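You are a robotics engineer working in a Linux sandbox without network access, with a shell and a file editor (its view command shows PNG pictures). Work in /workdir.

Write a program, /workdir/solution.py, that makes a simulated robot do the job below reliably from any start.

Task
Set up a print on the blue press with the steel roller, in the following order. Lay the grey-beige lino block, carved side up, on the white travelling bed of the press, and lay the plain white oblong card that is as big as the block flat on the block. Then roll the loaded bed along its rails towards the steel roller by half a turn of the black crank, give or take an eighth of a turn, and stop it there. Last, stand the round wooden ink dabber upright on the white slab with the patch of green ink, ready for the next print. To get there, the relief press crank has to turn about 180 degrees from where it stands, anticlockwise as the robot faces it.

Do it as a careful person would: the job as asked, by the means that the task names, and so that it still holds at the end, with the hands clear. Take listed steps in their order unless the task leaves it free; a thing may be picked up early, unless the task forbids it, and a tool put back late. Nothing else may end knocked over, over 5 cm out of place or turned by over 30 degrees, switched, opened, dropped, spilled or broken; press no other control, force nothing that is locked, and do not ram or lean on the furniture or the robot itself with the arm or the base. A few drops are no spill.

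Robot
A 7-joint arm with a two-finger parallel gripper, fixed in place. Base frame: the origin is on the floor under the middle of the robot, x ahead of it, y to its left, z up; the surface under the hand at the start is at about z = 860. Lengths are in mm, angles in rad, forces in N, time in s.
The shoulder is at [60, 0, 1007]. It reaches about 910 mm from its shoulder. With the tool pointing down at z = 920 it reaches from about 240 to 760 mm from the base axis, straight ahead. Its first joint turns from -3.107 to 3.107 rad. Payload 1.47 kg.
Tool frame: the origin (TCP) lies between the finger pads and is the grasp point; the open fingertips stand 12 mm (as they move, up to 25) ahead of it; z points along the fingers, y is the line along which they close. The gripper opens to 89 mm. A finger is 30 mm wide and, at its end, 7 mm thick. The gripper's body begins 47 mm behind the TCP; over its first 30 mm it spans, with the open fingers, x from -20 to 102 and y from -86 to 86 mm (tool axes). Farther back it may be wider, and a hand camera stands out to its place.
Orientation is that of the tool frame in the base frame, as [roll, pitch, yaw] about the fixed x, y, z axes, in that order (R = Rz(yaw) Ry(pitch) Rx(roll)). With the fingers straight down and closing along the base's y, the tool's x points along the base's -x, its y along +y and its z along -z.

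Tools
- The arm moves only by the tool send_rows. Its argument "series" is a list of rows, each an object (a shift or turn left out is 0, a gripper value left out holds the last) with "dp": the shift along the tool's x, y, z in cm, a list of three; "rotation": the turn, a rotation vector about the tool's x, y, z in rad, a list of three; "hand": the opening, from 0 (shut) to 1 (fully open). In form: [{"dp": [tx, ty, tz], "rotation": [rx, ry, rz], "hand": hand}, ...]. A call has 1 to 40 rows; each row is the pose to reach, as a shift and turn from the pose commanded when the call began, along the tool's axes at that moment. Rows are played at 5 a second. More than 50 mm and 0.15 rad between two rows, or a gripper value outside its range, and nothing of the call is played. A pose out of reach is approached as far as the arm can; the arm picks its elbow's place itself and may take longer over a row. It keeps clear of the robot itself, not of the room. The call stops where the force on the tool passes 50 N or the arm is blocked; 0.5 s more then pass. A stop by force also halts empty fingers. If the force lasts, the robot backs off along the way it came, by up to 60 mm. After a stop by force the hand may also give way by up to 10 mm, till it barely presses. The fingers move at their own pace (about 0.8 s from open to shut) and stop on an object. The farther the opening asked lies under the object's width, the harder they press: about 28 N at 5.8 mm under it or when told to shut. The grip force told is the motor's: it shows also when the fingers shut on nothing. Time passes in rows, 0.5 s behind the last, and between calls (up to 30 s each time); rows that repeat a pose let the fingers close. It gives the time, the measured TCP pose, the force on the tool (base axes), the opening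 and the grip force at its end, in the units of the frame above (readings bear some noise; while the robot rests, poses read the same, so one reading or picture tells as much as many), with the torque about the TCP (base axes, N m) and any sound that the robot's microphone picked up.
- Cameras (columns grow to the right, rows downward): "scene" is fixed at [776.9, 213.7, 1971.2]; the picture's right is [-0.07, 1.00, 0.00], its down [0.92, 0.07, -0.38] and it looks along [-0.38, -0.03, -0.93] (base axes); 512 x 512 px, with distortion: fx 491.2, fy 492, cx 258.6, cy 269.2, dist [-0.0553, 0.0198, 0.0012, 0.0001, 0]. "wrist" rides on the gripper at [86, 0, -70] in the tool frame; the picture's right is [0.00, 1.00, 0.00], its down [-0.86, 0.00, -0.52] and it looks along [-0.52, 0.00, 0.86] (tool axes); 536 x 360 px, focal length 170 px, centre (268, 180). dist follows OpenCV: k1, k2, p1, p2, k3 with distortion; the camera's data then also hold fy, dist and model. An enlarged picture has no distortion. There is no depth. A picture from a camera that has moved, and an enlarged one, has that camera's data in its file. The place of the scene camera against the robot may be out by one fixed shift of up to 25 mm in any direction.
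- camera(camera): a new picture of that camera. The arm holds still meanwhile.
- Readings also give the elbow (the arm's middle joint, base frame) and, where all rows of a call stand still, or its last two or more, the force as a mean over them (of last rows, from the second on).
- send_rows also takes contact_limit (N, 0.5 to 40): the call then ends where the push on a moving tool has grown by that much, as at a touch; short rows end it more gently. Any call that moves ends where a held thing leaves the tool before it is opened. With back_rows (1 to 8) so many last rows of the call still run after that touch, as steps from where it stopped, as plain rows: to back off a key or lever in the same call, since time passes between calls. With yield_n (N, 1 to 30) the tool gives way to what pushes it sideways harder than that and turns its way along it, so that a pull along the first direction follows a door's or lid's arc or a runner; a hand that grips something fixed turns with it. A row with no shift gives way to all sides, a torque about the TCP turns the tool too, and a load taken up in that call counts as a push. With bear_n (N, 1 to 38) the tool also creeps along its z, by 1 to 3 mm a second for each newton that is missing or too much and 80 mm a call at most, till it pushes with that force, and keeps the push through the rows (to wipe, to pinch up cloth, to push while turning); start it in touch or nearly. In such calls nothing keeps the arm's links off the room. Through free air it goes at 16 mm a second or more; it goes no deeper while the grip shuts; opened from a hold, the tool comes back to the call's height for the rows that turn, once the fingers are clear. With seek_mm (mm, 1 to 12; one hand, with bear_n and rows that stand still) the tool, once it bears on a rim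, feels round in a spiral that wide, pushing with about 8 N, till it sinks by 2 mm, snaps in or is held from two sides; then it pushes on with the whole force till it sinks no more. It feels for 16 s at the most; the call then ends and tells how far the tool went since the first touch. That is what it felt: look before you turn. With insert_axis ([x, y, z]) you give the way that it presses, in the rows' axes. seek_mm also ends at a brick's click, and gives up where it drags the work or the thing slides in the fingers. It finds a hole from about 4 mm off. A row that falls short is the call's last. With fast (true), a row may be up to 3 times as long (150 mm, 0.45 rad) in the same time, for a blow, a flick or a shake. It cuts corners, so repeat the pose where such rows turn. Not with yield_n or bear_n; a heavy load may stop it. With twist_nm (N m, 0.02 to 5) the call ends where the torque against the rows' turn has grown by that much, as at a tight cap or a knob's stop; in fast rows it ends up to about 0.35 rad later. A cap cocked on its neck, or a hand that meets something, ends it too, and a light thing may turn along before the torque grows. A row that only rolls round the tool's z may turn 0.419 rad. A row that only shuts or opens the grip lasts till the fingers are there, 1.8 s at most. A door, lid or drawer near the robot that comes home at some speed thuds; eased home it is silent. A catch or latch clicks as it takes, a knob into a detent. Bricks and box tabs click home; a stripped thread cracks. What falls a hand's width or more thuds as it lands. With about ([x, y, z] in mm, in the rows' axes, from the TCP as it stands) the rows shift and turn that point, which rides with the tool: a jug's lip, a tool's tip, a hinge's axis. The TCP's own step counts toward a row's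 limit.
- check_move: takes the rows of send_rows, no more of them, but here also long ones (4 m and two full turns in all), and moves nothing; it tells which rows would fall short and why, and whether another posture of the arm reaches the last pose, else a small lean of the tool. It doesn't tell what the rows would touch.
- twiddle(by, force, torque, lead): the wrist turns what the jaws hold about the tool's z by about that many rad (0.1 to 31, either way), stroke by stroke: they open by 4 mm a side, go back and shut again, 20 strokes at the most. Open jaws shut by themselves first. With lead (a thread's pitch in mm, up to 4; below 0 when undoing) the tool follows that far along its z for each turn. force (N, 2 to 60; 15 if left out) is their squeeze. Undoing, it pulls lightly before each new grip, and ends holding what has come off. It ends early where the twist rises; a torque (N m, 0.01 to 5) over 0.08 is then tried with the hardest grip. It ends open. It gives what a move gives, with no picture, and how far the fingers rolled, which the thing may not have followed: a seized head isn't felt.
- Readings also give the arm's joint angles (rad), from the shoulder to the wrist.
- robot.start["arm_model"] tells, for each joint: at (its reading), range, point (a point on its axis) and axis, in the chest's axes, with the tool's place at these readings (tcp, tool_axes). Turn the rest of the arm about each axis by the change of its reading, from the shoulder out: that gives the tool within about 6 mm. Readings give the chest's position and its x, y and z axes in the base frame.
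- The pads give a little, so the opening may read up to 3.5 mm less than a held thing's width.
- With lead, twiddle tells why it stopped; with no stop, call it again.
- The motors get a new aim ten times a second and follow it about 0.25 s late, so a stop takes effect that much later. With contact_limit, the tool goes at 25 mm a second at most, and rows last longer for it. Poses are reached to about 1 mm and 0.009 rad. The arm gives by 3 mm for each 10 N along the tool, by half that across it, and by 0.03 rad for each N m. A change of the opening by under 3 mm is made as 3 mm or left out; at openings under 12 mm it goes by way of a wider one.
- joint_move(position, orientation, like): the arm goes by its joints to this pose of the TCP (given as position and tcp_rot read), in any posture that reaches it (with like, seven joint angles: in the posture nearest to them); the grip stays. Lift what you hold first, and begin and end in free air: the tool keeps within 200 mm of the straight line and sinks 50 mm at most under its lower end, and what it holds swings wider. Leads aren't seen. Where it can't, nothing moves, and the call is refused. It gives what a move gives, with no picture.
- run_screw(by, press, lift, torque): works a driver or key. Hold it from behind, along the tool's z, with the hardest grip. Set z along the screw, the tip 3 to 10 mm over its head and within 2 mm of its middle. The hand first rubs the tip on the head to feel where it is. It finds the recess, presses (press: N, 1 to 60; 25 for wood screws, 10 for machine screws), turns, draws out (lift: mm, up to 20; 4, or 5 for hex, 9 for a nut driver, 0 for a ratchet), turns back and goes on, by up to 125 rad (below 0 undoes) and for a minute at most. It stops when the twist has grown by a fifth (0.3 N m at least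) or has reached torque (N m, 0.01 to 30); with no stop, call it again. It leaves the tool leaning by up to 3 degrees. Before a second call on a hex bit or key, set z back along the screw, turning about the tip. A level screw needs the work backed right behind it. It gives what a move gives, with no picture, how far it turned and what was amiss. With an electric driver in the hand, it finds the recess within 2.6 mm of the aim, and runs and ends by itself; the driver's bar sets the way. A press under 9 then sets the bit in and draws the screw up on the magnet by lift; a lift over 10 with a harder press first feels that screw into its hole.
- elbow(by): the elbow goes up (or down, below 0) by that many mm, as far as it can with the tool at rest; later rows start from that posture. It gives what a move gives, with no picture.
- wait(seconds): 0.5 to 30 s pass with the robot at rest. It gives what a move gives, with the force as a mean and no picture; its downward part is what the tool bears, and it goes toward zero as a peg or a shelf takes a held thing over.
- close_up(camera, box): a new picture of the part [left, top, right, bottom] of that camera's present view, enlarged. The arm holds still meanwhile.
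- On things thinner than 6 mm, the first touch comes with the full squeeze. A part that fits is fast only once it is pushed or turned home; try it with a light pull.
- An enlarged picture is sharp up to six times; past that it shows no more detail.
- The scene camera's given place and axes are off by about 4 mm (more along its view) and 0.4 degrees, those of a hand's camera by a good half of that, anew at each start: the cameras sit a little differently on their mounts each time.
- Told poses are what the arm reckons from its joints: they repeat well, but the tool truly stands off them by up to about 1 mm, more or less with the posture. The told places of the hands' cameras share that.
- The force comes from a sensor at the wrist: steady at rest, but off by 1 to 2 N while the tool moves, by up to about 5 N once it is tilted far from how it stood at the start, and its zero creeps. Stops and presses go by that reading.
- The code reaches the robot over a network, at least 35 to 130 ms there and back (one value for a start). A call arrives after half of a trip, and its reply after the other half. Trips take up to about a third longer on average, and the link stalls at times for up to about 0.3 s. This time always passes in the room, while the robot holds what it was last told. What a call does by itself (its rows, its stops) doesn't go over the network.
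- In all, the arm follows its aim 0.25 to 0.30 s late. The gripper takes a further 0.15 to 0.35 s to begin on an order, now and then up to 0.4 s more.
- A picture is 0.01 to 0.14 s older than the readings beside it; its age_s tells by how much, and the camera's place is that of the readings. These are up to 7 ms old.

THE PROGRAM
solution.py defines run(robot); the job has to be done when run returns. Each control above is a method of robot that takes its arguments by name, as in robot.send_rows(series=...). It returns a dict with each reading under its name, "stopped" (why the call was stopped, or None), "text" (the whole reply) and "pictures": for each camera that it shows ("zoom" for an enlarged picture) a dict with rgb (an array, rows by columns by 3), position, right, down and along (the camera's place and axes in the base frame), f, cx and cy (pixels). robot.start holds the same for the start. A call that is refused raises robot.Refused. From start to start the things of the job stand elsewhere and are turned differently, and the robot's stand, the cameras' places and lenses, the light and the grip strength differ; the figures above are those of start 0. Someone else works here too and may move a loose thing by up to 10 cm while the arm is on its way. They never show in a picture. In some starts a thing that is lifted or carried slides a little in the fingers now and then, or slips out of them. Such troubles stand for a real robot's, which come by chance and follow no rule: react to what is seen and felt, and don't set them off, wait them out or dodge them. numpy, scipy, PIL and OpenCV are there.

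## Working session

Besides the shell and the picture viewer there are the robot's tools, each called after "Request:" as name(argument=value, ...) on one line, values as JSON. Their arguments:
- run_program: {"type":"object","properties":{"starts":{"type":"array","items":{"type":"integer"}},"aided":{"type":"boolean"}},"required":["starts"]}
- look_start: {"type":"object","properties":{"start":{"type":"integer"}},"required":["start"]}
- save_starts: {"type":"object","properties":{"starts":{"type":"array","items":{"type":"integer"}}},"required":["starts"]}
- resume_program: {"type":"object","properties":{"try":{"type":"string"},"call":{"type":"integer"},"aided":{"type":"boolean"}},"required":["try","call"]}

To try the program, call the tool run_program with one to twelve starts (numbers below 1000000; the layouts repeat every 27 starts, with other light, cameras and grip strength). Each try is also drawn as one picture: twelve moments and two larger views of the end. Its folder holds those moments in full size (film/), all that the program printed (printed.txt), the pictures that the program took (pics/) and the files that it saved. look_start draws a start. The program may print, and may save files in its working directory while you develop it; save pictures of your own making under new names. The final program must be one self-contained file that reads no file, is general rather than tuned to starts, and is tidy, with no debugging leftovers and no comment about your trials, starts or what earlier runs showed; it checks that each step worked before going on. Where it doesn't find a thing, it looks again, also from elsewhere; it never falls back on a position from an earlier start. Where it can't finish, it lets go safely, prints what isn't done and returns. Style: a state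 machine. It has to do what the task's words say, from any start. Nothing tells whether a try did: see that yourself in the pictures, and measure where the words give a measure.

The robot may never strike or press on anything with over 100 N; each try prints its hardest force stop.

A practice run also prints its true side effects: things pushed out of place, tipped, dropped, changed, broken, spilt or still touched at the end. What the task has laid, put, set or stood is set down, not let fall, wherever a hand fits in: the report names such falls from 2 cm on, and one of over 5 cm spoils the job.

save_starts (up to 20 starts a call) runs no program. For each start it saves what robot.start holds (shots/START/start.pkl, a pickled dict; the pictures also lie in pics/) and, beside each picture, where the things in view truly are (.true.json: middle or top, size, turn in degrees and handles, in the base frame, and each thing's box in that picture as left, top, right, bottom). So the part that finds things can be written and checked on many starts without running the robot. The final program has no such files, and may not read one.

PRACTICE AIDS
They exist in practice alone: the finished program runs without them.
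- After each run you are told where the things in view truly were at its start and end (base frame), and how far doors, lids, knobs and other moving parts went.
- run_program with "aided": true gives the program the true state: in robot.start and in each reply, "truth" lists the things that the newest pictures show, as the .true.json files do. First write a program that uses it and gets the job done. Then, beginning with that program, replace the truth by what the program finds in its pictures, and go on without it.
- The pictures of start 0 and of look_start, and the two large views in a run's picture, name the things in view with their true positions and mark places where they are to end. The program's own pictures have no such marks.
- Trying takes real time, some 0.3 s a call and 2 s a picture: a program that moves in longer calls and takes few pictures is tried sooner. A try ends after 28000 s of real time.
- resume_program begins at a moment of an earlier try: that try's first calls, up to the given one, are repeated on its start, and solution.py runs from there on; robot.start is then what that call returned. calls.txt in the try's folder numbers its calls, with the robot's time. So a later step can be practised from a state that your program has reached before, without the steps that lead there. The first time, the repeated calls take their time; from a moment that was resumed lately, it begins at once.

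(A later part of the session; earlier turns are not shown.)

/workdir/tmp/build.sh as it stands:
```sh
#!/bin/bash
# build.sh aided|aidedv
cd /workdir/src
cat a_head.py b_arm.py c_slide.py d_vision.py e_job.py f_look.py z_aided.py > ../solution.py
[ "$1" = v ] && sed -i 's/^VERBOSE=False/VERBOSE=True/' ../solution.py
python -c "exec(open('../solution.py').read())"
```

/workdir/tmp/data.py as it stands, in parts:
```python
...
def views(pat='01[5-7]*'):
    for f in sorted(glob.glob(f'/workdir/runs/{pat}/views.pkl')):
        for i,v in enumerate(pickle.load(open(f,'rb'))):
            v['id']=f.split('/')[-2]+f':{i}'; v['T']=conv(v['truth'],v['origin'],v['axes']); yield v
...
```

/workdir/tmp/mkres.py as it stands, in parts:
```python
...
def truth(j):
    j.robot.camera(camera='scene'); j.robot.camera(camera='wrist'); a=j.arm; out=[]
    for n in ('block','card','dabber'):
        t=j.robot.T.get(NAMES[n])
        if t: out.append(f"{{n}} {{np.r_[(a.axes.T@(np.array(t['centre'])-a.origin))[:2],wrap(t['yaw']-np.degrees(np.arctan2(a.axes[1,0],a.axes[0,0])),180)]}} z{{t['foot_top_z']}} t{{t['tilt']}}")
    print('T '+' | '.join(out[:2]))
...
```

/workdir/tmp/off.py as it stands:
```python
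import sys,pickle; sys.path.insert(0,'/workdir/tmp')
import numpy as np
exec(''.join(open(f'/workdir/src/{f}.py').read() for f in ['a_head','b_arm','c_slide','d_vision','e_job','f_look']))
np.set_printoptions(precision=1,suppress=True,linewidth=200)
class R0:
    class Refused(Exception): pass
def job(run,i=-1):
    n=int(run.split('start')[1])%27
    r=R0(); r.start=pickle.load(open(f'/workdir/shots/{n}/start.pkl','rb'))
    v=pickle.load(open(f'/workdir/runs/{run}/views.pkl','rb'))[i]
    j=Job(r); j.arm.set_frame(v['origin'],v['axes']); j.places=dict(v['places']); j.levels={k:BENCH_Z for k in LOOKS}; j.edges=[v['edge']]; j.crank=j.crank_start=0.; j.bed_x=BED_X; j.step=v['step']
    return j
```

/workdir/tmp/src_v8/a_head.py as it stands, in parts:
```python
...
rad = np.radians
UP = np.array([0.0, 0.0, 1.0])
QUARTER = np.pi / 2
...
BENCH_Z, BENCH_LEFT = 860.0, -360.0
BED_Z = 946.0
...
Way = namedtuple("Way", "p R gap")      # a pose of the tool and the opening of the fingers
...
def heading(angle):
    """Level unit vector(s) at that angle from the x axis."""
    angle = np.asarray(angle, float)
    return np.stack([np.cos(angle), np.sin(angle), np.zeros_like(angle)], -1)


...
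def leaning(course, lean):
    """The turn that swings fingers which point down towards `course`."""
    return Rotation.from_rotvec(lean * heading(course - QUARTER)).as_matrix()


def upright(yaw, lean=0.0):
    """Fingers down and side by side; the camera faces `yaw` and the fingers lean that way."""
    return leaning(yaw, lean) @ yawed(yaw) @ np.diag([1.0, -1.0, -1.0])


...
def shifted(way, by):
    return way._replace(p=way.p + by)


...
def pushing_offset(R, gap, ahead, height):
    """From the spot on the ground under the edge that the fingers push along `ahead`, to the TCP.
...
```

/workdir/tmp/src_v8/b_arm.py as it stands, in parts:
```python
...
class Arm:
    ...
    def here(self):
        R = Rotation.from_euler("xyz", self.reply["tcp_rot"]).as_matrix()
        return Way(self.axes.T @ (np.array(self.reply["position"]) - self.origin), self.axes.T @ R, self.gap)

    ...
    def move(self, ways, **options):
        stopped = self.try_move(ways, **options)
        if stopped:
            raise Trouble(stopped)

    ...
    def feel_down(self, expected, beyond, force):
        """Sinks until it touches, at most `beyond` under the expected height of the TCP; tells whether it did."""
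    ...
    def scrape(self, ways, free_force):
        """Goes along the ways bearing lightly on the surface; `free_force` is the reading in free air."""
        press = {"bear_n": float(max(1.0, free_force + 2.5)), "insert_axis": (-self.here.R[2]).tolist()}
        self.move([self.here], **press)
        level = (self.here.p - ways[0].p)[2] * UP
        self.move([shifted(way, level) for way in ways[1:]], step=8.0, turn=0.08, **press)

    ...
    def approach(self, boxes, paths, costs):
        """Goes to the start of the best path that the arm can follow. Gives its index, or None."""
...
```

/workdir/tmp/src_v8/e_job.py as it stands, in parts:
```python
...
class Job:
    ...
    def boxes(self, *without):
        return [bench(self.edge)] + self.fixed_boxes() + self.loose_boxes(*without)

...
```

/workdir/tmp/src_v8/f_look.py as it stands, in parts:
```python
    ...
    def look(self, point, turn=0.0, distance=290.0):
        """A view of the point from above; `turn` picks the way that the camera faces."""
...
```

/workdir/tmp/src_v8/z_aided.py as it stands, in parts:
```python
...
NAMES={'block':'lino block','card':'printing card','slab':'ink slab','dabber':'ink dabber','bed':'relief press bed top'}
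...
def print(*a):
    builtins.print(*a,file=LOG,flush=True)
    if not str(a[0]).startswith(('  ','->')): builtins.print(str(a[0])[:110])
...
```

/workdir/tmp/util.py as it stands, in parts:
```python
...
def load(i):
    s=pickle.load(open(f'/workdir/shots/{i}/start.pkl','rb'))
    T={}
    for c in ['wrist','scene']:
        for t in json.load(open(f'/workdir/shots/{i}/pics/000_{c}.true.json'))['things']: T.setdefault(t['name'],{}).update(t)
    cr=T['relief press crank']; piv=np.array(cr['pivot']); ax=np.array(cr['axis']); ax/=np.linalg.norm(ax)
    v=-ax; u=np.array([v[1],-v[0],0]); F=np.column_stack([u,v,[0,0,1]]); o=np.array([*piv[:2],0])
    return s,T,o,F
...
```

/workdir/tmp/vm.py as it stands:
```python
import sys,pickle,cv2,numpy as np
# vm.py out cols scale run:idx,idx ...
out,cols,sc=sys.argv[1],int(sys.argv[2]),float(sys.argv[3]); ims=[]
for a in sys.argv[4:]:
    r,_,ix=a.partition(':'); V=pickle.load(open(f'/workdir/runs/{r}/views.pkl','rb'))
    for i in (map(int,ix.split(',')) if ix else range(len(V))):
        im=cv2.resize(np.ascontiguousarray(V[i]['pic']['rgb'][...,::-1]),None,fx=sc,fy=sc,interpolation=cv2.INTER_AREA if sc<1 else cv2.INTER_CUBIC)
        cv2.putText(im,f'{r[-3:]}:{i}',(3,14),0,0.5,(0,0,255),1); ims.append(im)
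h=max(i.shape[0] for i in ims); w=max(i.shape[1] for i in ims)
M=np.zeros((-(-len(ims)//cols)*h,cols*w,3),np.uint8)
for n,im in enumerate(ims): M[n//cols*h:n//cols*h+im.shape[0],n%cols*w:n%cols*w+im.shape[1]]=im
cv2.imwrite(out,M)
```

View /workdir/tmp/m.png

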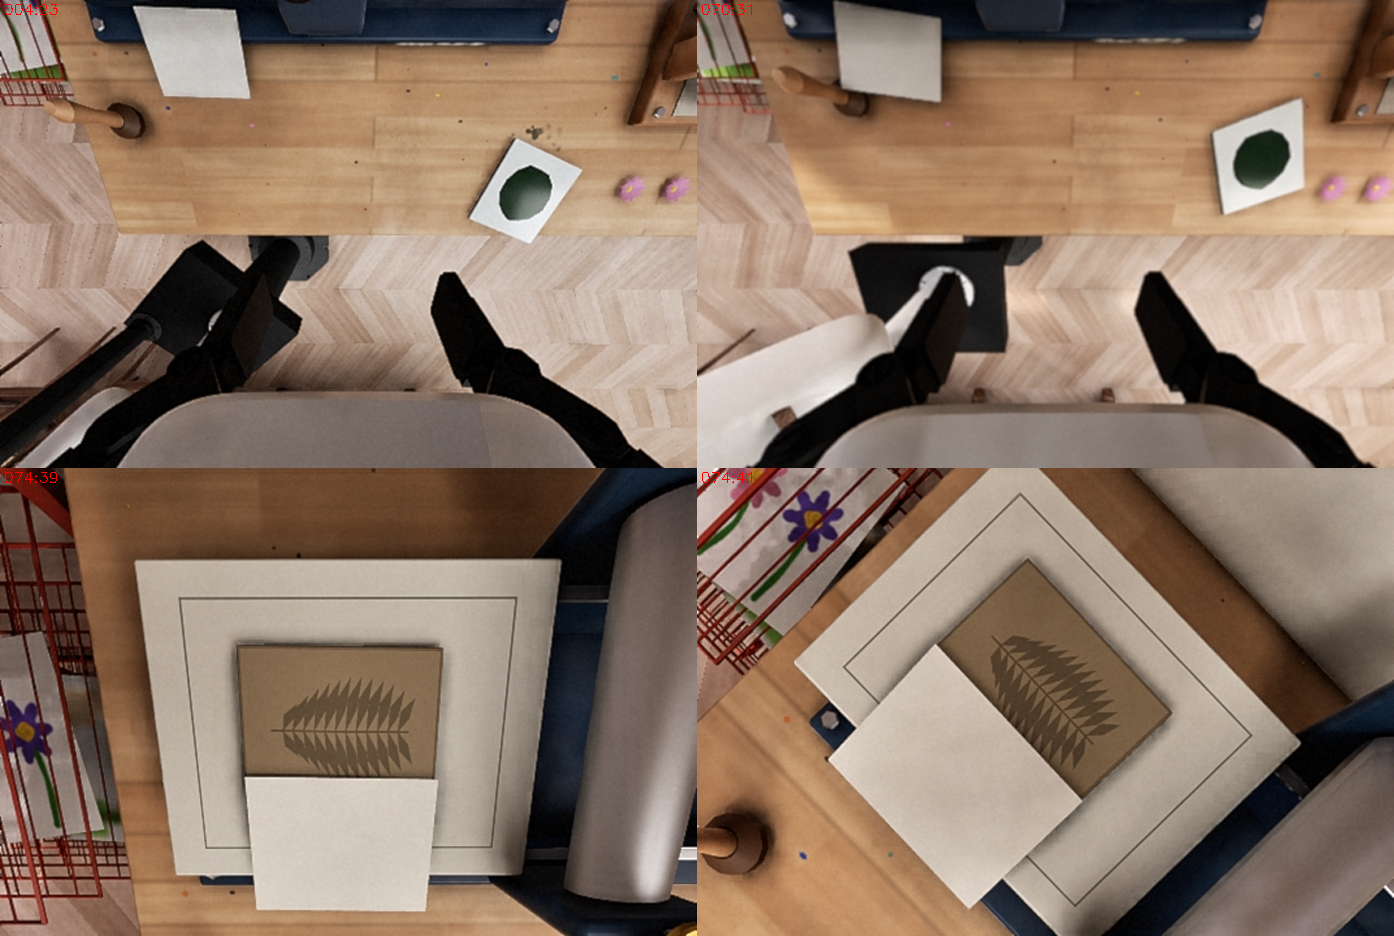

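```bash
cd /workdir; grep -n -i -A32 "def drag" tmp/src_v6/e_job.py | head -70; for d in runs/048* runs/049* runs/05[0-3]* runs/046*; do echo == $d; cut -c1-190 $d/log.txt | grep -v approach | head -22; done; cat tmp/p4.py
```

```text
198:    def drag_card(self):
199-        """Where no push will do: drags the card into the open and out of the block's way, bearing on its face."""
200-        pose, others = self.places["card"], self.fixed_boxes() + self.loose_boxes("card")
201-        hands = [(upright(yaw, lean), yaw, abs(lean))
202-                 for yaw, lean in product(pose[2] + np.arange(4) * QUARTER, rad([0, 20, -20, 35, -35]))]
203-        paths, costs = [], []
204-        for course, length in product(rad(np.arange(0, 360, 15)), (45.0, 80.0, 125.0, 170.0)):
205-            shifts = np.outer(np.linspace(0, length, 16), heading(course))
206-            room = clearance(others, outline(pose + shifts, SHEET_HALF, BENCH_Z - 25)).min(1)
207-            x, y, _ = pose + shifts[-1]
208-            cost = (2 * shortfall(room[-1], 60.0) + shortfall(room.min() - min(room[0], 0), 0.0, -3.0)
209-                    + 2 * shortfall(min(y - self.edge, x - BENCH_LEFT - 20), 90.0, 35.0) + length / 300
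210-                    + 8 * (self.sheet == "block") * shortfall(abs(x - self.places["block"][0]), 220.0))
211-            for R, yaw, lean in hands if np.isfinite(cost) else ():
212-                tips = pushing_offset(R, 44.0, heading(yaw), 0.5) + at_height(pose, BENCH_Z + THICKNESS["card"])
213-                stroke = [Way(tips + shift, R, 44.0) for shift in shifts[[0, -1]]]
214-                paths.append([shifted(stroke[0], 45 * UP), *stroke, shifted(stroke[-1], 45 * UP)])
215-                costs.append(cost + lean)
216-        _, *stroke, away = paths[self.approach(paths, costs, f"get at the {self.sheet}", self.boxes("card"))]
217-        self.wipe(stroke, 20.0)
218-        self.places["card"] = pose + at_height(stroke[1].p - stroke[0].p, 0)
219-        self.arm.move([away])
220-        self.locate_sheet("card")
221-        return self.find_sheet
222-
223-    def wipe(self, stroke, tolerance):
224-        """Comes down on the card, which may lie `tolerance` higher than thought, and bears on it along the stroke."""
225-        arm, height = self.arm, stroke[0].p[2]
226-        arm.move([shifted(stroke[0], (tolerance + 9) * UP)])
227-        free_force = arm.reply["ft_force"][2]
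228-        if not arm.feel_down(height, 5.0, 3.0) or arm.here.p[2] > height + tolerance:
229-            raise Trouble("the fingers didn't come down on the card")
230-        arm.scrape(stroke, free_force + 5)
== runs/048_start2026
  bench False block - z860 edge -378.5 up True
  bed False block - z860 | 
   grip 89 88.8 0.0
Not finished (the block is nowhere to be seen): the block is not laid on the bed; the card is not laid on the block; the crank is not turned by half a turn; the dabber does not stand on the 
== runs/049_start2026
  bench True block [-167.7 -152.    -2. ] z860 err [-0.1  1.7  0. ] z860 t170 edge -378.0 up False
-> slide_sheet (step 0, t=120)
-> drag_sheet (step 0, t=122)
   feel True 7.6
  bench True block [-169.4 -151.7   -1.2] z860 err [-1.8  2.1  0.8] z860 t170 edge -377.5 up False
-> slide_sheet (step 0, t=148)
-> drag_sheet (step 0, t=151)
   feel True 7.9
  bench True block [-169.5 -152.4   -0.7] z860 err [-1.2  2.1  0.3] z860 t170 edge -377.5 up False
-> slide_sheet (step 0, t=173)
-> drag_sheet (step 0, t=176)
   feel True 7.9
  bench True block [-169.6 -152.6   -0.5] z860 err [-1.3  1.9  0.5] z860 t170 edge -377.5 up False
-> slide_sheet (step 0, t=198)
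-> drag_sheet (step 0, t=200)
   feel True 7.9
  bench True block [-169.8 -152.8   -0.8] z860 err [-1.5  1.7  0.2] z860 t170 edge -377.6 up False
-> slide_sheet (step 0, t=223)
-> drag_sheet (step 0, t=225)
   grip 89 88.8 0.1
Not finished (too many tries): the block is not laid on the bed; the card is not laid on the block; the crank is not turned by half a turn; the dabber does not stand on the slab.
== runs/050_start2026
   feel True 7.5
F [-167.4 -146.3  900.8] [-1.6 -3.5  8.7]
F [-167.8 -155.1  899.7] [-1.2  1.1  7. ]
F [-168.1 -167.3  897.4] [-0.8  2.5  6.8]
T block [-167.6 -153.8   -2.1] z[860.0, 882.0] t170 | card [-130.2 -290.3    0.9] z[860.0, 861.0] t0
no way for the arm to x
   feel True 4.9
F [-167.  -164.1  898.9] [0.6 0.1 2.6]
F [-167.8 -175.8  896.8] [-0.6  0.4  2.1]
F [-167.3 -188.4  894.6] [-0.6  0.2  2.4]
T block [-167.6 -153.8   -2.1] z[860.0, 882.0] t170 | card [-130.2 -290.3    0.9] z[860.0, 861.0] t0
   feel True 5.5
F [-167.2 -164.2  899.4] [-1.1 -6.1 13.8]
F [-166.8 -172.9  898.1] [-0.6  1.3 15.4]
F [-167.3 -183.   896.3] [-0.2  5.2 13.6]
   move t=164 [-167.5 -187.5  929. ] err [ -0.3  -4.5 -12.3] f [ 0.1 -0.4 -0.1] gap 42.9 the arm fell short
== runs/051_start2026
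  bench True block [-167.8 -151.8   -2. ] z860 err [-0.2  2.   0. ] z860 t170 edge -377.9 up False
-> slide_sheet (step 0, t=120)
-> drag_card (step 0, t=122)
   feel True 0.2
   move t=147 [-104.8 -284.9  884.7] err [-154.7  -39.7    1.4] f [ 0.   0.1 -0.1] gap 44.0 stopped in row 3: the held thing left the tool; the commande
drag_card: stopped in row 3: the held thing left the tool; the commanded pose is now the measured one
   grip 44 44.0 0.0
  bench True block [-168.7 -151.6   -1.5] z860 err [-1.1  2.2  0.5] z860 t170 edge -377.7 up False
-> slide_sheet (step 0, t=158)
-> drag_card (step 0, t=160)
   feel True 0.2
  bench True card [ -74.5 -280.5    1.3] z860 err [-0.2  0.7  0.3] z860 t0 edge -378.1 up False
  bench True block [-168.9 -151.8   -1.2] z860 err [-1.3  2.   0.8] z860 t170 edge -377.9 up False
-> slide_sheet (step 0, t=206)
-> drag_card (step 0, t=208)
   feel True 0.4
  bench True card [  -9.1 -278.5    1.5] z860 err [-0.5  0.5 -0.4] z860 t0 edge -378.2 up False
  bench True block [-168.5 -152.    -1.7] z860 err [-0.9  1.8  0.4] z860 t170 edge -377.9 up False
-> slide_sheet (step 0, t=249)
-> drag_card (step 0, t=252)
   feel True 0.3
  bench True card [  26.7 -285.5    2.2] z860 err [-0.1  0.6  0.2] z860 t0 edge -378.2 up False
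== runs/052_start2026
  bench True block [-167.4 -151.9   -1.9] z860 err [0.2 1.9 0.2] z860 t170 edge -378.0 up False
-> slide_sheet (step 0, t=119)
   feel True -0.3
  MOVED block [-167.4 -151.9   -1.9] z860 err [0.2 1.9 0.2] z860 t170
  bench True block [-168.5 -151.7   -1.4] z860 err [-0.9  2.1  0.6] z860 t170 edge -377.5 up False
-> slide_sheet (step 0, t=146)
   feel True -0.2
  bench True block [-192.8 -151.1   -3.8] z860 err [-1.8  1.9  0.3] z860 t171 edge -377.3 up False
-> slide_sheet (step 0, t=175)
   feel True -0.1
  MOVED block [-192.8 -151.1   -3.8] z860 err [-1.1  1.2  0.3] z860 t170
  bench True block [-114.8 -160.7    3.5] z860 err [ 0.5  1.6 -0.4] z860 t171 edge -377.5 up False
-> slide_sheet (step 0, t=209)
   feel True -0.6
  bench True block [-135.  -165.6    2.8] z860 err [ 0.   0.9 -0.1] z860 t180 edge -377.6 up False
-> slide_sheet (step 0, t=236)
   feel True -0.2
  bench True block [ -41.  -180.6  -16. ] z860 err [0.  0.9 0. ] z860 t180 edge -377.7 up False | card [-130.5 -289.6    0.7] z860 err [-0.3  0.7 -0.2] z860 t0
-> slide_sheet (step 0, t=267)
   feel True 0.0
  bench True block [  -2.8 -186.    -8.4] z860 err [38.3 -4.5  7.6] z860 t180 edge -377.7 up False | card [-130.4 -289.5    0.7] z860 err [-0.2  0.8 -0.3] z860 t0
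-> slide_sheet (step 0, t=293)
== runs/053_start2026
  bench True block [-168.8 -151.6   -1.8] z860 err [-1.2  2.2  0.3] z860 t170 edge -378.1 up False
-> slide_sheet (step 0, t=116)
   feel True -0.2
  MOVED block [-168.8 -151.6   -1.8] z860 err [-1.2  2.2  0.3] z860 t170
  bench True block [-168.9 -151.8   -1.5] z860 err [-1.3  2.   0.5] z860 t170 edge -377.6 up False
-> slide_sheet (step 0, t=145)
   feel True 1.1
  bench True block [  20.5 -236.4  -45. ] z860 err [0.1 1.  0.1] z860 t180 edge -377.8 up False
-> slide_sheet (step 0, t=182)
   feel True -0.4
  bench True block [  53.2 -257.5  -29.5] z860 err [0.3 1.1 0.5] z860 t180 edge -378.0 up False
-> slide_sheet (step 0, t=207)
   feel True -0.5
  bench True block [  32.  -361.5    1.9] z860 err [ 0.3  0.3 -0. ] z860 t180 edge -378.0 up False
-> lay_sheet (step 0, t=232)
-> slide_sheet (step 0, t=235)
   feel True -0.5
  bench True block [  32.1 -361.2    2.2] z860 err [0.5 0.7 0.3] z860 t180 edge -378.0 up False
-> lay_sheet (step 0, t=256)
-> slide_sheet (step 0, t=258)
   feel True -0.4
  bench True block [  32.  -361.1    2.1] z860 err [0.3 0.7 0.2] z860 t180 edge -378.0 up False
== runs/046_start2051
  bench True block [-161.1 -281.7   -0.3] z860 err [ 1.2  0.2 -0.4] z861 t0 edge -379.0 | card [-134.7 -290.7   -1.5] z860 err [ 0.5 -2.8 -0.6] z860 t0
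-> part_sheets (step 0, t=170)
   feel True 0.0
  bench True block [-228.  -280.2   -1.4] z860 err [ 1.3 -0.1 -0.5] z860 t1 edge -379.0 | card [-123.  -274.6   88.5] z860 err [ 16.3  13.3 -89.6] z860 t0
-> slide_sheet (step 0, t=197)
   feel True -0.1
  bench True block [-269.9 -364.4  -42.2] z860 err [ 0.2 -0.3 -0.2] z860 t1 edge -379.0
-> lay_sheet (step 0, t=226)
   grip 0 6.5 27.9
   move t=247 [-147.1 -113.3 1037. ] err [ -4.1 -67.9  -1.3] f [-3.2  1.2 -0.8] gap 11.5 stopped in row 23: the held thing left the tool; the command
lay_sheet: stopped in row 23: the held thing left the tool; the commanded pose is now the measured one
   feel True 161.6
   grip 44 43.6 0.3
  bench True block [-167.5 -197.9   -3.3] z860 err [ 0.9  0.1 -0.4] z860 t179 edge -378.9 | card [ -95.2 -219.2    5.1] z860 err [ 0.1 -0.3  0.1] z860 t0
-> part_sheets (step 0, t=264)
   feel True -0.1
  bench True block [-185.2 -194.2   -9.3] z860 err [ 0.2  0.8 -0.4] z860 t179 edge -378.8 | card [ -96.4 -219.4    5.2] z860 err [-0.  -0.5  0.1] z860 t0
-> part_sheets (step 0, t=289)
   feel True 0.0
  bench True block [-203.1 -189.4  -11. ] z860 err [ 0.3  0.6 -0.1] z860 t179 edge -378.6 | card [ -97.5 -218.7    5.2] z860 err [-0.2  0.2  0.1] z860 t0
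-> part_sheets (step 0, t=313)
   feel True 0.0
def go(j):
    global VERBOSE
    a=j.arm; j.places['block']=np.array([-168,-153,rad(-2)])
    for lean,yaw,N,dy in ((20,QUARTER,8,0),(0,QUARTER,8,-15),(-25,-QUARTER,3,-15),(35,QUARTER,15,-10)):
        R=upright(yaw,rad(lean)); t=j.robot.T.get(NAMES['block'])
        c=np.array([-168,-153.,0]) if not t else a.axes.T@(np.array(t['centre'])-a.origin)
        tips=pushing_offset(R,44.,heading(yaw),.5)+at_height(c,BENCH_Z+6)+(0,dy,0)
        st=[Way(tips+(0,-d,0),R,44.) for d in (0,12,24)]
        try: j.approach([[shifted(st[0],45*UP),*st,shifted(st[-1],45*UP)]],[0],'x',j.boxes('block'))
        except Trouble as e: print(str(e)); continue
        a.move([shifted(st[0],25*UP)]); f0=np.array(a.reply['ft_force']); a.feel_down(st[0].p[2],5,3)
        press={"bear_n": float(f0[2]+N), "insert_axis": (-a.here.R[2]).tolist()}
        a.move([a.here],**press); print('F',a.here.p,a.axes.T@(np.array(a.reply['ft_force'])-f0))
        for k in range(2):
            a.move([shifted(a.here,(0,-12,0))],step=4.,**press); print('F',a.here.p,a.axes.T@(np.array(a.reply['ft_force'])-f0))
        a.move([shifted(a.here,45*UP)]); truth(j)
```

```bash
cd /workdir; cat tmp/cov.py; awk '$2>222 && $2<250' runs/060_start5004/calls.txt | tr '\n' ';'; echo; awk '$2>370 && $2<395' runs/057_start2070/calls.txt | tr '\n' ';'; cat tmp/z_drop.py
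```

```text
import os; os.environ['OMP_NUM_THREADS']='1'; os.environ['OPENBLAS_NUM_THREADS']='1'
from off import *
import multiprocessing as mp,time
if len(sys.argv)>2: exec(open(sys.argv[2]).read())
name=sys.argv[1]
j=job('031_start2026',12)
ch=EdgeChart(j.arm,[bench(j.edge)]+j.fixed_boxes(),j.edge,np.array([BED_X-5,0,BED_Z]))
j.places={'slab':np.array([250,-260,.5])}
if name=='block': j.places['card']=np.array([-130,-290,0.])
def one(a):
    pose=np.array([a[0],a[1],rad(a[2])])
    if clearance(j.fixed_boxes()+j.loose_boxes(),outline(pose,SHEET_HALF,BENCH_Z-25)).min()<-3: return ' '
    for n in range(7):
        if any(Pinch.is_possible(pose,j.edge,s) for s in (1,-1)): return str(n)
        pl=SlidePlanner(name,pose,j.fixed_boxes(),j.loose_boxes(),j.edge,ch).plan()
        if not pl: return 'X' if n==0 else 'x'
        pose=slid(pose,*pl[0])
    return 'L'
xs=np.arange(-280,141,35); ys=(-165,-180,-195,-210,-230,-260); ws=(0,30,60,90,120,150)
A=[(x,y,w) for y in ys for x in xs for w in ws]; t=time.time()
with mp.Pool() as P: R=np.array(P.map(one,A,2)).reshape(len(ys),len(xs),-1)
print('     '+' '.join(f'{x:6d}' for x in xs))
for y,r in zip(ys,R): print(y,'|'.join(''.join(c) for c in r))
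print(time.time()-t)
130 224.9 s send_rows;131 227.0 s send_rows;132 229.0 s send_rows;133 231.5 s send_rows;134 234.7 s joint_move;135 234.8 s check_move;136 236.6 s send_rows;137 236.7 s camera;138 239.2 s joint_move;139 239.3 s check_move;140 241.7 s send_rows;141 241.8 s camera;142 244.5 s send_rows;143 245.7 s send_rows;144 247.4 s joint_move;145 247.5 s check_move;146 249.1 s send_rows;147 249.2 s camera;
210 374.2 s send_rows;211 375.6 s send_rows;212 377.3 s send_rows;213 379.3 s send_rows;214 381.7 s send_rows;215 384.7 s joint_move;216 384.7 s check_move;217 385.9 s send_rows;218 385.9 s camera;219 387.8 s joint_move;220 389.7 s joint_move;221 389.8 s check_move;222 391.3 s send_rows;223 391.4 s camera;224 393.9 s send_rows;
DROPS=DROPSET
_try=Arm.try_move
def dropping(self,ways,**k):
    fr=sys._getframe(2); fn=fr.f_code.co_name
    if fn in('lay_sheet','move_dabber') and self.holding and k.get('step')==25.0 and len(ways)>1:
        j=fr.f_locals['self']
        if j.step in DROPS:
            DROPS.remove(j.step)
            rng=np.random.default_rng(int(abs(self.camera_error[0])*1e6)+j.step); u=rng.uniform(0.05,1)
            p,R,g=subdivide([[self.here,*ways]],25.,.12); n=max(2,int(u*p.shape[1]))
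            W=[Way(*w) for w in zip(p[0,1:n+2],R[0,1:n+2],g[0,1:n+2])]
            W=W[:-2]+[w._replace(gap=40. if j.step==3 else 14.) for w in W[-2:]]
            for i in range(0,len(W),38): self.reply=self.robot.send_rows(series=self.rows(W[i:i+38]+W[i:i+38][-1:]*3))
            self.reply=self.robot.send_rows(series=[{'hand':.4 if j.step==3 else .15}]*4); self.gap=self.reply['finger_gap']
            print(f'DROP step {j.step} u {u:.2f} at {self.here.p}')
            return 'the held thing left the tool'
    return _try(self,ways,**k)
Arm.try_move=dropping
```

```bash
cd /workdir; cat > tmp/p7.py <<'E'
def go(j):
    a=j.arm; j.levels['block']=BED_Z; j.look(np.array([-168,-150.,BENCH_Z])); truth(j)
    for lean,yaw,N,gap,step in TESTS:
        R=upright(yaw,rad(lean)); t=j.robot.T.get(NAMES['card'])
        c=a.axes.T@(np.array(t['centre'])-a.origin); j.places['card']=np.r_[c[:2],0]
        tips=pushing_offset(R,gap,heading(yaw),.5)+c+(0,-4,0)
        st=[Way(tips+(0,-d,0),R,gap) for d in (0,12,24)]
        try: j.approach([[shifted(st[0],(0,-30,45)),*st,shifted(st[-1],45*UP)]],[0],'x',j.boxes('card'))
        except Trouble as e: print(str(e)); continue
        a.move([shifted(st[0],12*UP)]); f0=np.array(a.reply['ft_force']); a.feel_down(st[0].p[2],8,3)
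        press={"bear_n": float(f0[2]+N), "insert_axis": (-a.here.R[2]).tolist()}
        a.move([a.here],**press); print(f'F {lean} {N} {gap} {step} {a.here.p} {a.axes.T@(np.array(a.reply["ft_force"])-f0)}')
        a.move([shifted(a.here,(0,-16,0))],step=step,**press); print(f'F {a.here.p} {a.axes.T@(np.array(a.reply["ft_force"])-f0)}')
        a.move([shifted(a.here,(0,-10,45))],slack=30); truth(j)
TESTS=[(25,QUARTER,3,0.,2.),(25,QUARTER,8,0.,2.),(25,QUARTER,8,44.,2.),(25,QUARTER,3,44.,8.),(25,QUARTER,15,0.,8.)]
E
python tmp/mkres.py 060_start5004 tmp/p7.py 24
```

```text
(no output)
```

Request:
resume_program(try="060_start5004", call=141, aided=true)

```text
start 5004: the program ran to its end; ended at 325 s after 62 calls; force stops 0; side effects: none; picture: runs/061_start5004/film.png
truly, at the start (base frame, mm): lino block middle [624.0, 0.0, 863.0], turned 5.0 degrees; relief press bed top top [613.0, 405.0, 946.0], turned -45.0 degrees; printing card middle [431.0, 177.0, 860.0], turned -44.0 degrees; relief press crank middle [722.0, 284.0, 984.0], turned to 0.0 degrees (shut 0.0, open 667.0); ink dabber middle [380.0, 344.0, 907.0], turned -47.0 degrees; ink slab middle [724.0, -143.0, 864.0], turned -157.0 degrees
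truly, at the end (base frame, mm): lino block middle [610.0, 408.0, 949.0], turned -45.0 degrees; relief press bed top top [613.0, 405.0, 946.0], turned -45.0 degrees; printing card middle [515.0, 314.0, 871.0], turned -46.0 degrees; relief press crank middle [722.0, 284.0, 984.0], turned to 0.0 degrees (shut 0.0, open 667.0); ink dabber middle [380.0, 344.0, 907.0], turned -47.0 degrees; ink slab middle [724.0, -143.0, 864.0], turned -157.0 degrees; relief press bed middle [613.0, 405.0, 940.0], slid to 0.0 (shut 0.0, open 326.0); lino drawer middle [552.0, 273.0, 711.0], slid to 0.0 (shut 0.0, open 416.0); card drawer middle [552.0, 273.0, 530.0], slid to 0.0 (shut 0.0, open 416.0)
truly, parts that move: relief press crank turns from 0 (shut) to 667 (open) degrees: 0 at the start, 0 to 0 on the way, 0 at the end; relief press bed slides from 0 (shut) to 326 (open) mm: 0 at the start, 0 to 0 on the way, 0 at the end; lino drawer slides from 0 (shut) to 416 (open) mm: 0 at the start, 0 to 0 on the way, 0 at the end; tenth drying rack leaf turns from 0 (shut) to 40 (open) degrees: -0 at the start, -0 to -0 on the way, -0 at the end; ninth drying rack leaf turns from 0 (shut) to 40 (open) degrees: -0 at the start, -0 to -0 on the way, -0 at the end; eighth drying rack leaf turns from 0 (shut) to 40 (open) degrees: -0 at the start, -0 to -0 on the way, -0 at the end; flower press platen slides from 0 (shut) to 33 (open) mm: 0 at the start, 0 to 0 on the way, 0 at the end; flower press screw turns from 0 (shut) to 1440 (open) degrees: 0 at the start, 0 to 0 on the way, 0 at the end
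T block [-168.1    1.6   -0.1] z[946.0, 952.0] t0 | card [-169.7 -129.9   -1.1] z[860.0, 882.0] t13
F 25 3 0.0 2.0 [-169.  -129.5  898.8] [-0.1 -1.3  3.8]
F [-169.3 -145.1  895.2] [-0.2 -0.9  3.3]
T block [-168.1    1.6   -0.1] z[946.0, 952.0] t0 | card [-169.7 -129.9   -1.1] z[860.0, 882.0] t13
F 25 8 0.0 2.0 [-169.1 -129.2  898.7] [-0.3 -2.8  7.7]
F [-169.  -142.8  895.6] [0.6 2.1 6.7]
T block [-168.1    1.6   -0.1] z[946.0, 952.0] t0 | card [-169.7 -129.9   -1.1] z[860.0, 882.0] t13
F 25 8 44.0 2.0 [-168.9 -129.1  897.9] [-1.1 -3.7  8.2]
F [-169.  -142.9  895.2] [-0.4  0.6  7.9]
T block [-168.1    1.6   -0.1] z[946.0, 952.0] t0 | card [-169.  -130.6   -1.1] z[860.0, 881.0] t13
F 25 3 44.0 8.0 [-168.6 -129.9  898.1] [-0.6 -1.1  3.5]
F [-169.2 -145.8  895.2] [-0.4  0.2  0.3]
T block [-168.1    1.6   -0.1] z[946.0, 952.0] t0 | card [-169.  -132.    -1.1] z[860.0, 881.0] t13
F 25 15 0.0 8.0 [-168.3 -131.6  898. ] [-1.8 -6.4 14.3]
F [-168.1 -143.9  895.5] [-0.6  2.3 12.1]
T block [-168.1    1.6   -0.1] z[946.0, 952.0] t0 | card [-169.  -132.    -1.1] z[860.0, 881.0] t13
```

```bash
cd /workdir; cat > tmp/p8.py <<'E'
def go(j):
    a=j.arm; j.levels['block']=BED_Z; j.look(np.array([-168,-150.,BENCH_Z])); truth(j); j.places['card']=np.array([-169,-130,0.])
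    for sx,y,z,L,n in TESTS:
        x0=-169-sx*78; course=0. if sx>0 else np.pi
        paths=[]
        for lean in (20,35,45):
          for f in (1,-1):
            R=upright(f*QUARTER,f*rad(lean)); tips=pushing_offset(R,0.,heading(course),.7)+(x0,y,z)
            st=[Way(tips+(sx*d,0,0),R,0.) for d in np.linspace(0,L,n+1)]
            paths.append([shifted(st[0],(0,-30,45)),*st,shifted(st[-1],(0,-30,45))])
        _,*st,away=paths[j.approach(paths,[0]*len(paths),'x',j.boxes('card'))]
        a.move([shifted(st[0],12*UP)]); f0=a.reply['ft_force'][2]; a.feel_down(st[0].p[2],5,3)
        for k in range(n): a.scrape(st[k:k+2],f0); truth(j)
        a.move([away],slack=20); j.look(np.array([-168,-150.,BENCH_Z])); truth(j)
TESTS=[(1,-163,BENCH_Z,150,6)]
E
python tmp/mkres.py 060_start5004 tmp/p8.py 24
```

```text
(no output)
```

Request:
resume_program(try="060_start5004", call=141, aided=true)

```text
start 5004: the program crashed; ended at 250 s after 8 calls; force stops 0; side effects: none; picture: runs/062_start5004/film.png
truly, at the start (base frame, mm): lino block middle [624.0, 0.0, 863.0], turned 5.0 degrees; relief press bed top top [613.0, 405.0, 946.0], turned -45.0 degrees; printing card middle [431.0, 177.0, 860.0], turned -44.0 degrees; relief press crank middle [722.0, 284.0, 984.0], turned to 0.0 degrees (shut 0.0, open 667.0); ink dabber middle [380.0, 344.0, 907.0], turned -47.0 degrees; ink slab middle [724.0, -143.0, 864.0], turned -157.0 degrees
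truly, at the end (base frame, mm): lino block middle [610.0, 408.0, 949.0], turned -45.0 degrees; relief press bed top top [613.0, 405.0, 946.0], turned -45.0 degrees; printing card middle [516.0, 316.0, 871.0], turned -46.0 degrees; relief press crank middle [722.0, 284.0, 984.0], turned to 0.0 degrees (shut 0.0, open 667.0); ink dabber middle [380.0, 344.0, 907.0], turned -47.0 degrees; ink slab middle [724.0, -143.0, 864.0], turned -157.0 degrees; relief press bed middle [613.0, 405.0, 940.0], slid to 0.0 (shut 0.0, open 326.0); lino drawer middle [552.0, 273.0, 711.0], slid to 0.0 (shut 0.0, open 416.0)
truly, parts that move: relief press crank turns from 0 (shut) to 667 (open) degrees: 0 at the start, 0 to 0 on the way, 0 at the end; relief press bed slides from 0 (shut) to 326 (open) mm: 0 at the start, 0 to 0 on the way, 0 at the end; lino drawer slides from 0 (shut) to 416 (open) mm: 0 at the start, 0 to 0 on the way, 0 at the end
T block [-168.1    1.6   -0.1] z[946.0, 952.0] t0 | card [-169.7 -129.9   -1.1] z[860.0, 882.0] t13
Traceback (most recent call last):
  File "solution.py", line 1895, in run
    try: go(j)
         ~~^^^
  File "solution.py", line 1917, in go
    _,*st,away=paths[j.approach(paths,[0]*len(paths),'x',j.boxes('card'))]
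                     ~~~~~~~~~~^^^^^^^^^^^^^^^^^^^^^^^^^^^^^^^^^^^^^^^^^^
  File "solution.py", line 1277, in approach
    raise Trouble(f"no way for the arm to {purpose}")
<run_path>.Trouble: no way for the arm to x
```

```bash
cd /workdir; grep dabber runs/060_start5004/log.txt | head -1; sed -i 's/^TESTS=.*/TESTS=[(-1,-165,BENCH_Z,120,6)]/' tmp/p8.py; python tmp/mkres.py 060_start5004 tmp/p8.py 24
```

```text
  bench True dabber [-284.  -208.6    0. ] z860 edge -378.4 up True
```

Request:
resume_program(try="060_start5004", call=141, aided=true)

```text
start 5004: the program ran to its end; ended at 284 s after 45 calls; force stops 0; side effects: none; picture: runs/063_start5004/film.png
truly, at the start (base frame, mm): lino block middle [624.0, 0.0, 863.0], turned 5.0 degrees; relief press bed top top [613.0, 405.0, 946.0], turned -45.0 degrees; printing card middle [431.0, 177.0, 860.0], turned -44.0 degrees; relief press crank middle [722.0, 284.0, 984.0], turned to 0.0 degrees (shut 0.0, open 667.0); ink dabber middle [380.0, 344.0, 907.0], turned -47.0 degrees; ink slab middle [724.0, -143.0, 864.0], turned -157.0 degrees
truly, at the end (base frame, mm): lino block middle [610.0, 408.0, 949.0], turned -45.0 degrees; relief press bed top top [613.0, 405.0, 946.0], turned -45.0 degrees; printing card middle [442.0, 383.0, 871.0], turned -52.0 degrees; relief press crank middle [722.0, 284.0, 984.0], turned to 0.0 degrees (shut 0.0, open 667.0); ink dabber middle [380.0, 344.0, 907.0], turned -47.0 degrees; ink slab middle [724.0, -143.0, 864.0], turned -157.0 degrees; relief press bed middle [613.0, 405.0, 940.0], slid to 0.0 (shut 0.0, open 326.0); lino drawer middle [552.0, 273.0, 711.0], slid to 0.0 (shut 0.0, open 416.0)
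truly, parts that move: relief press crank turns from 0 (shut) to 667 (open) degrees: 0 at the start, 0 to 0 on the way, 0 at the end; relief press bed slides from 0 (shut) to 326 (open) mm: 0 at the start, 0 to 0 on the way, 0 at the end; lino drawer slides from 0 (shut) to 416 (open) mm: 0 at the start, 0 to 0 on the way, 0 at the end; card drawer slides from 0 (shut) to 416 (open) mm: 0 at the start, 0 to 0 on the way, 0 at the end; eighth drying rack leaf turns from 0 (shut) to 40 (open) degrees: -0 at the start, -0 to -0 on the way, -0 at the end; seventh drying rack leaf turns from 0 (shut) to 40 (open) degrees: -0 at the start, -0 to -0 on the way, -0 at the end; ninth drying rack leaf turns from 0 (shut) to 40 (open) degrees: -0 at the start, -0 to -0 on the way, -0 at the end
T block [-168.1    1.6   -0.1] z[946.0, 952.0] t0 | card [-169.7 -129.9   -1.1] z[860.0, 882.0] t13
T block [-168.1    1.6   -0.1] z[946.0, 952.0] t0 | card [-170.4 -129.2   -1.1] z[860.0, 882.0] t13
T block [-168.1    1.6   -0.1] z[946.0, 952.0] t0 | card [-188.8 -130.6   -5.1] z[860.0, 882.0] t12
T block [-168.1    1.6   -0.1] z[946.0, 952.0] t0 | card [-212.1 -134.1   -4.1] z[860.0, 881.0] t12
T block [-168.1    1.6   -0.1] z[946.0, 952.0] t0 | card [-230.5 -134.1   -6.1] z[860.0, 881.0] t11
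T block [-168.1    1.6   -0.1] z[946.0, 952.0] t0 | card [-247.5 -134.    -6.1] z[860.0, 881.0] t11
T block [-168.1    1.6   -0.1] z[946.0, 952.0] t0 | card [-268.  -134.7   -6.1] z[860.0, 881.0] t11
T block [-168.1    1.6   -0.1] z[946.0, 952.0] t0 | card [-269.4 -134.7   -7.1] z[860.0, 881.0] t11
```

```bash
cd /workdir; cat > tmp/p8.py <<'E'
def go(j):
    a=j.arm; j.levels['block']=BED_Z; j.look(np.array([-168,-150.,BENCH_Z])); truth(j); j.places['card']=np.array([-169,-130,0.])
    for sx,y,z,L,n in TESTS:
        x0=-169-sx*72; course=0. if sx>0 else np.pi
        paths=[];costs=[]
        for lean in (30,38,46):
          for f in (0,np.pi):
            R=leaning(QUARTER,rad(lean))@upright(course+f); tips=pushing_offset(R,0.,heading(course),4)+(x0,y,z)
            st=[Way(tips+(sx*d,0,0),R,0.) for d in np.linspace(0,L,n+1)]
            paths.append([shifted(st[0],(0,-40,45)),*st,shifted(st[-1],(0,-40,45))]); costs.append(lean/50+f)
        _,*st,away=paths[j.approach(paths,costs,'x',j.boxes('card'))]
        a.move([shifted(st[0],8*UP)]); f0=a.reply['ft_force'][2]; a.feel_down(st[0].p[2],5,3)
        for k in range(n): a.scrape(st[k:k+2],f0); truth(j)
        a.move([away],slack=20); j.look(np.array([-168,-150.,BENCH_Z])); truth(j)
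TESTS=[(-1,-102,BENCH_Z+13,100,5)]
E
python tmp/mkres.py 060_start5004 tmp/p8.py 24
```

```text
(no output)
```

Request:
resume_program(try="060_start5004", call=141, aided=true)

```text
start 5004: the program ran to its end; ended at 284 s after 41 calls; force stops 0; side effects: ink dabber tipped; ink dabber on the floor; picture: runs/064_start5004/film.png
truly, at the start (base frame, mm): lino block middle [624.0, 0.0, 863.0], turned 5.0 degrees; relief press bed top top [613.0, 405.0, 946.0], turned -45.0 degrees; printing card middle [431.0, 177.0, 860.0], turned -44.0 degrees; relief press crank middle [722.0, 284.0, 984.0], turned to 0.0 degrees (shut 0.0, open 667.0); ink dabber middle [380.0, 344.0, 907.0], turned -47.0 degrees; ink slab middle [724.0, -143.0, 864.0], turned -157.0 degrees
truly, at the end (base frame, mm): lino block middle [610.0, 408.0, 949.0], turned -45.0 degrees; relief press bed top top [613.0, 405.0, 946.0], turned -45.0 degrees; printing card middle [451.0, 351.0, 870.0], turned -20.0 degrees; relief press crank middle [722.0, 284.0, 984.0], turned to 0.0 degrees (shut 0.0, open 667.0); ink slab middle [724.0, -143.0, 864.0], turned -157.0 degrees; relief press bed middle [613.0, 405.0, 940.0], slid to 0.0 (shut 0.0, open 326.0); lino drawer middle [552.0, 273.0, 711.0], slid to 0.0 (shut 0.0, open 416.0)
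truly, parts that move: relief press crank turns from 0 (shut) to 667 (open) degrees: 0 at the start, 0 to 0 on the way, 0 at the end; relief press bed slides from 0 (shut) to 326 (open) mm: 0 at the start, 0 to 0 on the way, 0 at the end; lino drawer slides from 0 (shut) to 416 (open) mm: 0 at the start, 0 to 0 on the way, 0 at the end; card drawer slides from 0 (shut) to 416 (open) mm: 0 at the start, 0 to 0 on the way, 0 at the end; eighth drying rack leaf turns from 0 (shut) to 40 (open) degrees: -0 at the start, -0 to -0 on the way, -0 at the end; ninth drying rack leaf turns from 0 (shut) to 40 (open) degrees: -0 at the start, -0 to -0 on the way, -0 at the end; seventh drying rack leaf turns from 0 (shut) to 40 (open) degrees: -0 at the start, -0 to -0 on the way, -0 at the end
T block [-168.1    1.6   -0.1] z[946.0, 952.0] t0 | card [-169.7 -129.9   -1.1] z[860.0, 882.0] t13
T block [-168.1    1.6   -0.1] z[946.0, 952.0] t0 | card [-175.3 -132.7    0.9] z[860.0, 881.0] t12
T block [-168.1    1.6   -0.1] z[946.0, 952.0] t0 | card [-192.3 -138.3    5.9] z[860.0, 880.0] t11
T block [-168.1    1.6   -0.1] z[946.0, 952.0] t0 | card [-208.6 -144.7    9.9] z[860.0, 879.0] t9
T block [-168.1    1.6   -0.1] z[946.0, 952.0] t0 | card [-224.1 -148.9   16.9] z[860.0, 879.0] t9
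T block [-168.1    1.6   -0.1] z[946.0, 952.0] t0 | card [-239.  -148.2   26.9] z[874.0, 875.0] t0
T block [-168.1    1.6   -0.1] z[946.0, 952.0] t0 | card [-240.4 -151.    24.9] z[860.0, 879.0] t8
```

View /workdir/runs/064_start5004/film.png

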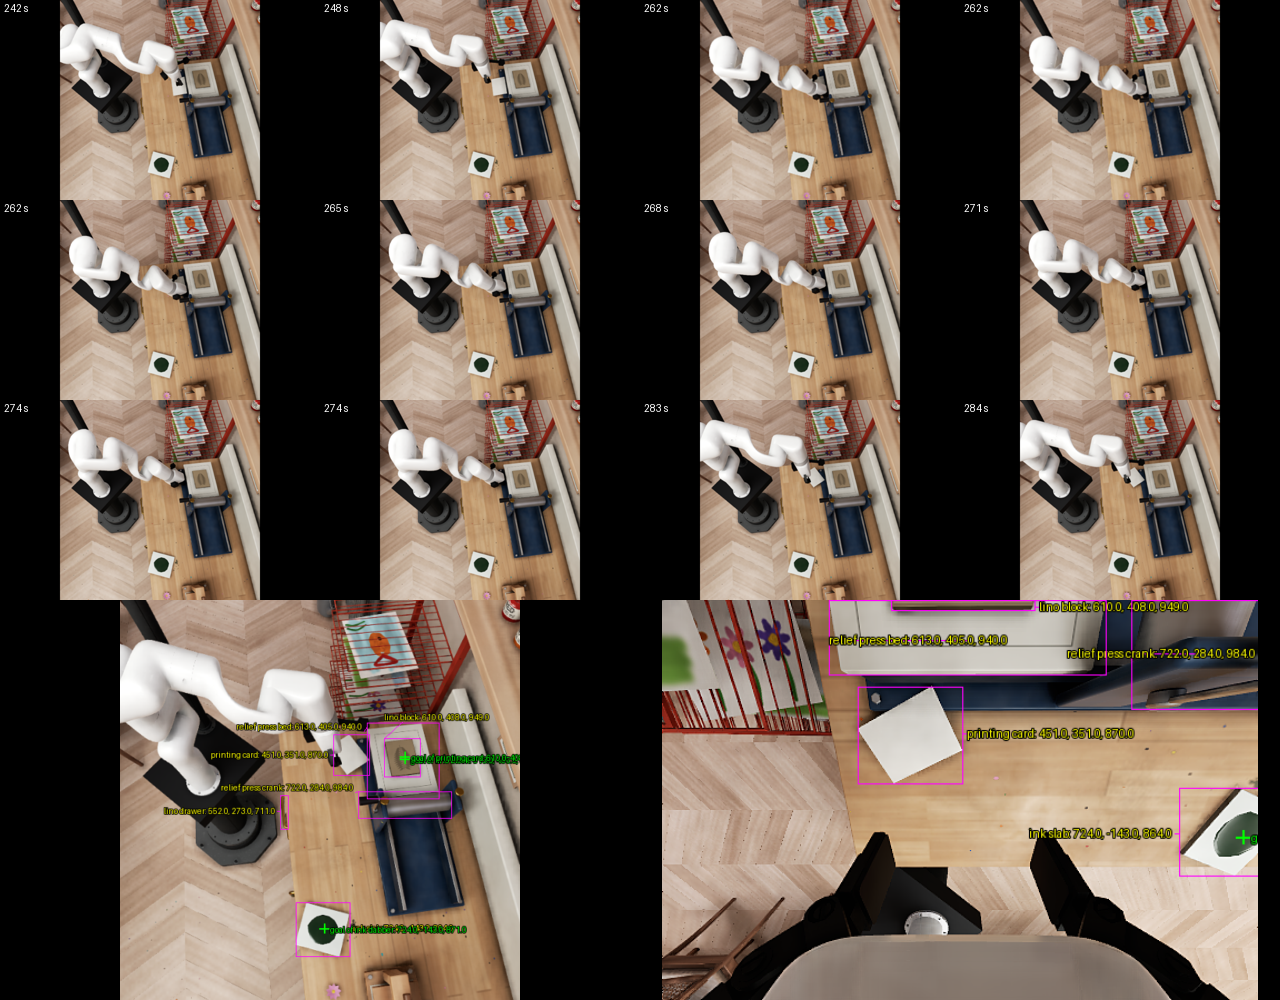

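```bash
cd /workdir; cat runs/064_start5004/log.txt | cut -c1-150; python - <<'E'
import pickle,numpy as np
v=pickle.load(open('runs/064_start5004/views.pkl','rb'))
for i,x in enumerate(v):
    t=x['truth'].get('ink dabber')
    print(i,x['calls'][:2],x['here'][0].round(0), t and ((x['axes'].T@(np.array(t['centre'])-x['origin'])).round(0),t['tilt']), x['places'].get('dabber'))
E
python tmp/vm.py tmp/m.png 3 0.9 064_start5004:2,4,6,8,10,12
```

```text
T block [-168.1    1.6   -0.1] z[946.0, 952.0] t0 | card [-169.7 -129.9   -1.1] z[860.0, 882.0] t13
   approach 2/6 q [-0.2  0.1  0.6  2.3  0.8  0.2 -2.7]
   feel True 0.3
T block [-168.1    1.6   -0.1] z[946.0, 952.0] t0 | card [-175.3 -132.7    0.9] z[860.0, 881.0] t12
T block [-168.1    1.6   -0.1] z[946.0, 952.0] t0 | card [-192.3 -138.3    5.9] z[860.0, 880.0] t11
T block [-168.1    1.6   -0.1] z[946.0, 952.0] t0 | card [-208.6 -144.7    9.9] z[860.0, 879.0] t9
T block [-168.1    1.6   -0.1] z[946.0, 952.0] t0 | card [-224.1 -148.9   16.9] z[860.0, 879.0] t9
T block [-168.1    1.6   -0.1] z[946.0, 952.0] t0 | card [-239.  -148.2   26.9] z[874.0, 875.0] t0
T block [-168.1    1.6   -0.1] z[946.0, 952.0] t0 | card [-240.4 -151.    24.9] z[860.0, 879.0] t8
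0 ['view', 'look'] [-168. -218. 1062.] (array([-286., -206.,  907.]), 0) [-276.         -216.28506901    0.        ]
1 ['truth', 'go'] [-168. -218. 1062.] (array([-286., -206.,  907.]), 0) [-276.         -216.28506901    0.        ]
2 ['truth', 'go'] [-168. -218. 1062.] (array([-286., -206.,  907.]), 0) [-276.         -216.28506901    0.        ]
3 ['truth', 'go'] [-101. -109.  896.] (array([-286., -206.,  907.]), 0) [-276.         -216.28506901    0.        ]
4 ['truth', 'go'] [-101. -109.  896.] (array([-286., -206.,  907.]), 0) [-276.         -216.28506901    0.        ]
5 ['truth', 'go'] [-121. -111.  896.] (array([-286., -206.,  907.]), 0) [-276.         -216.28506901    0.        ]
6 ['truth', 'go'] [-121. -111.  896.] (array([-286., -206.,  907.]), 0) [-276.         -216.28506901    0.        ]
7 ['truth', 'go'] [-141. -110.  896.] (array([-286., -206.,  907.]), 0) [-276.         -216.28506901    0.        ]
8 ['truth', 'go'] [-141. -110.  896.] (array([-286., -206.,  907.]), 0) [-276.         -216.28506901    0.        ]
9 ['truth', 'go'] [-160. -109.  896.] (array([-286., -206.,  908.]), 0) [-276.         -216.28506901    0.        ]
10 ['truth', 'go'] [-160. -109.  896.] (array([-286., -206.,  908.]), 0) [-276.         -216.28506901    0.        ]
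11 ['truth', 'go'] [-181. -110.  896.] (array([-385., -241.,  823.]), 169) [-276.         -216.28506901    0.        ]
12 ['truth', 'go'] [-181. -110.  896.] (array([-422., -234.,  717.]), 137) [-276.         -216.28506901    0.        ]
13 ['view', 'look'] [-168. -218. 1062.] (array([-530.,  148.,   18.]), 98) [-276.         -216.28506901    0.        ]
14 ['truth', 'go'] [-168. -218. 1062.] None [-276.         -216.28506901    0.        ]
15 ['truth', 'go'] [-168. -218. 1062.] None [-276.         -216.28506901    0.        ]
```

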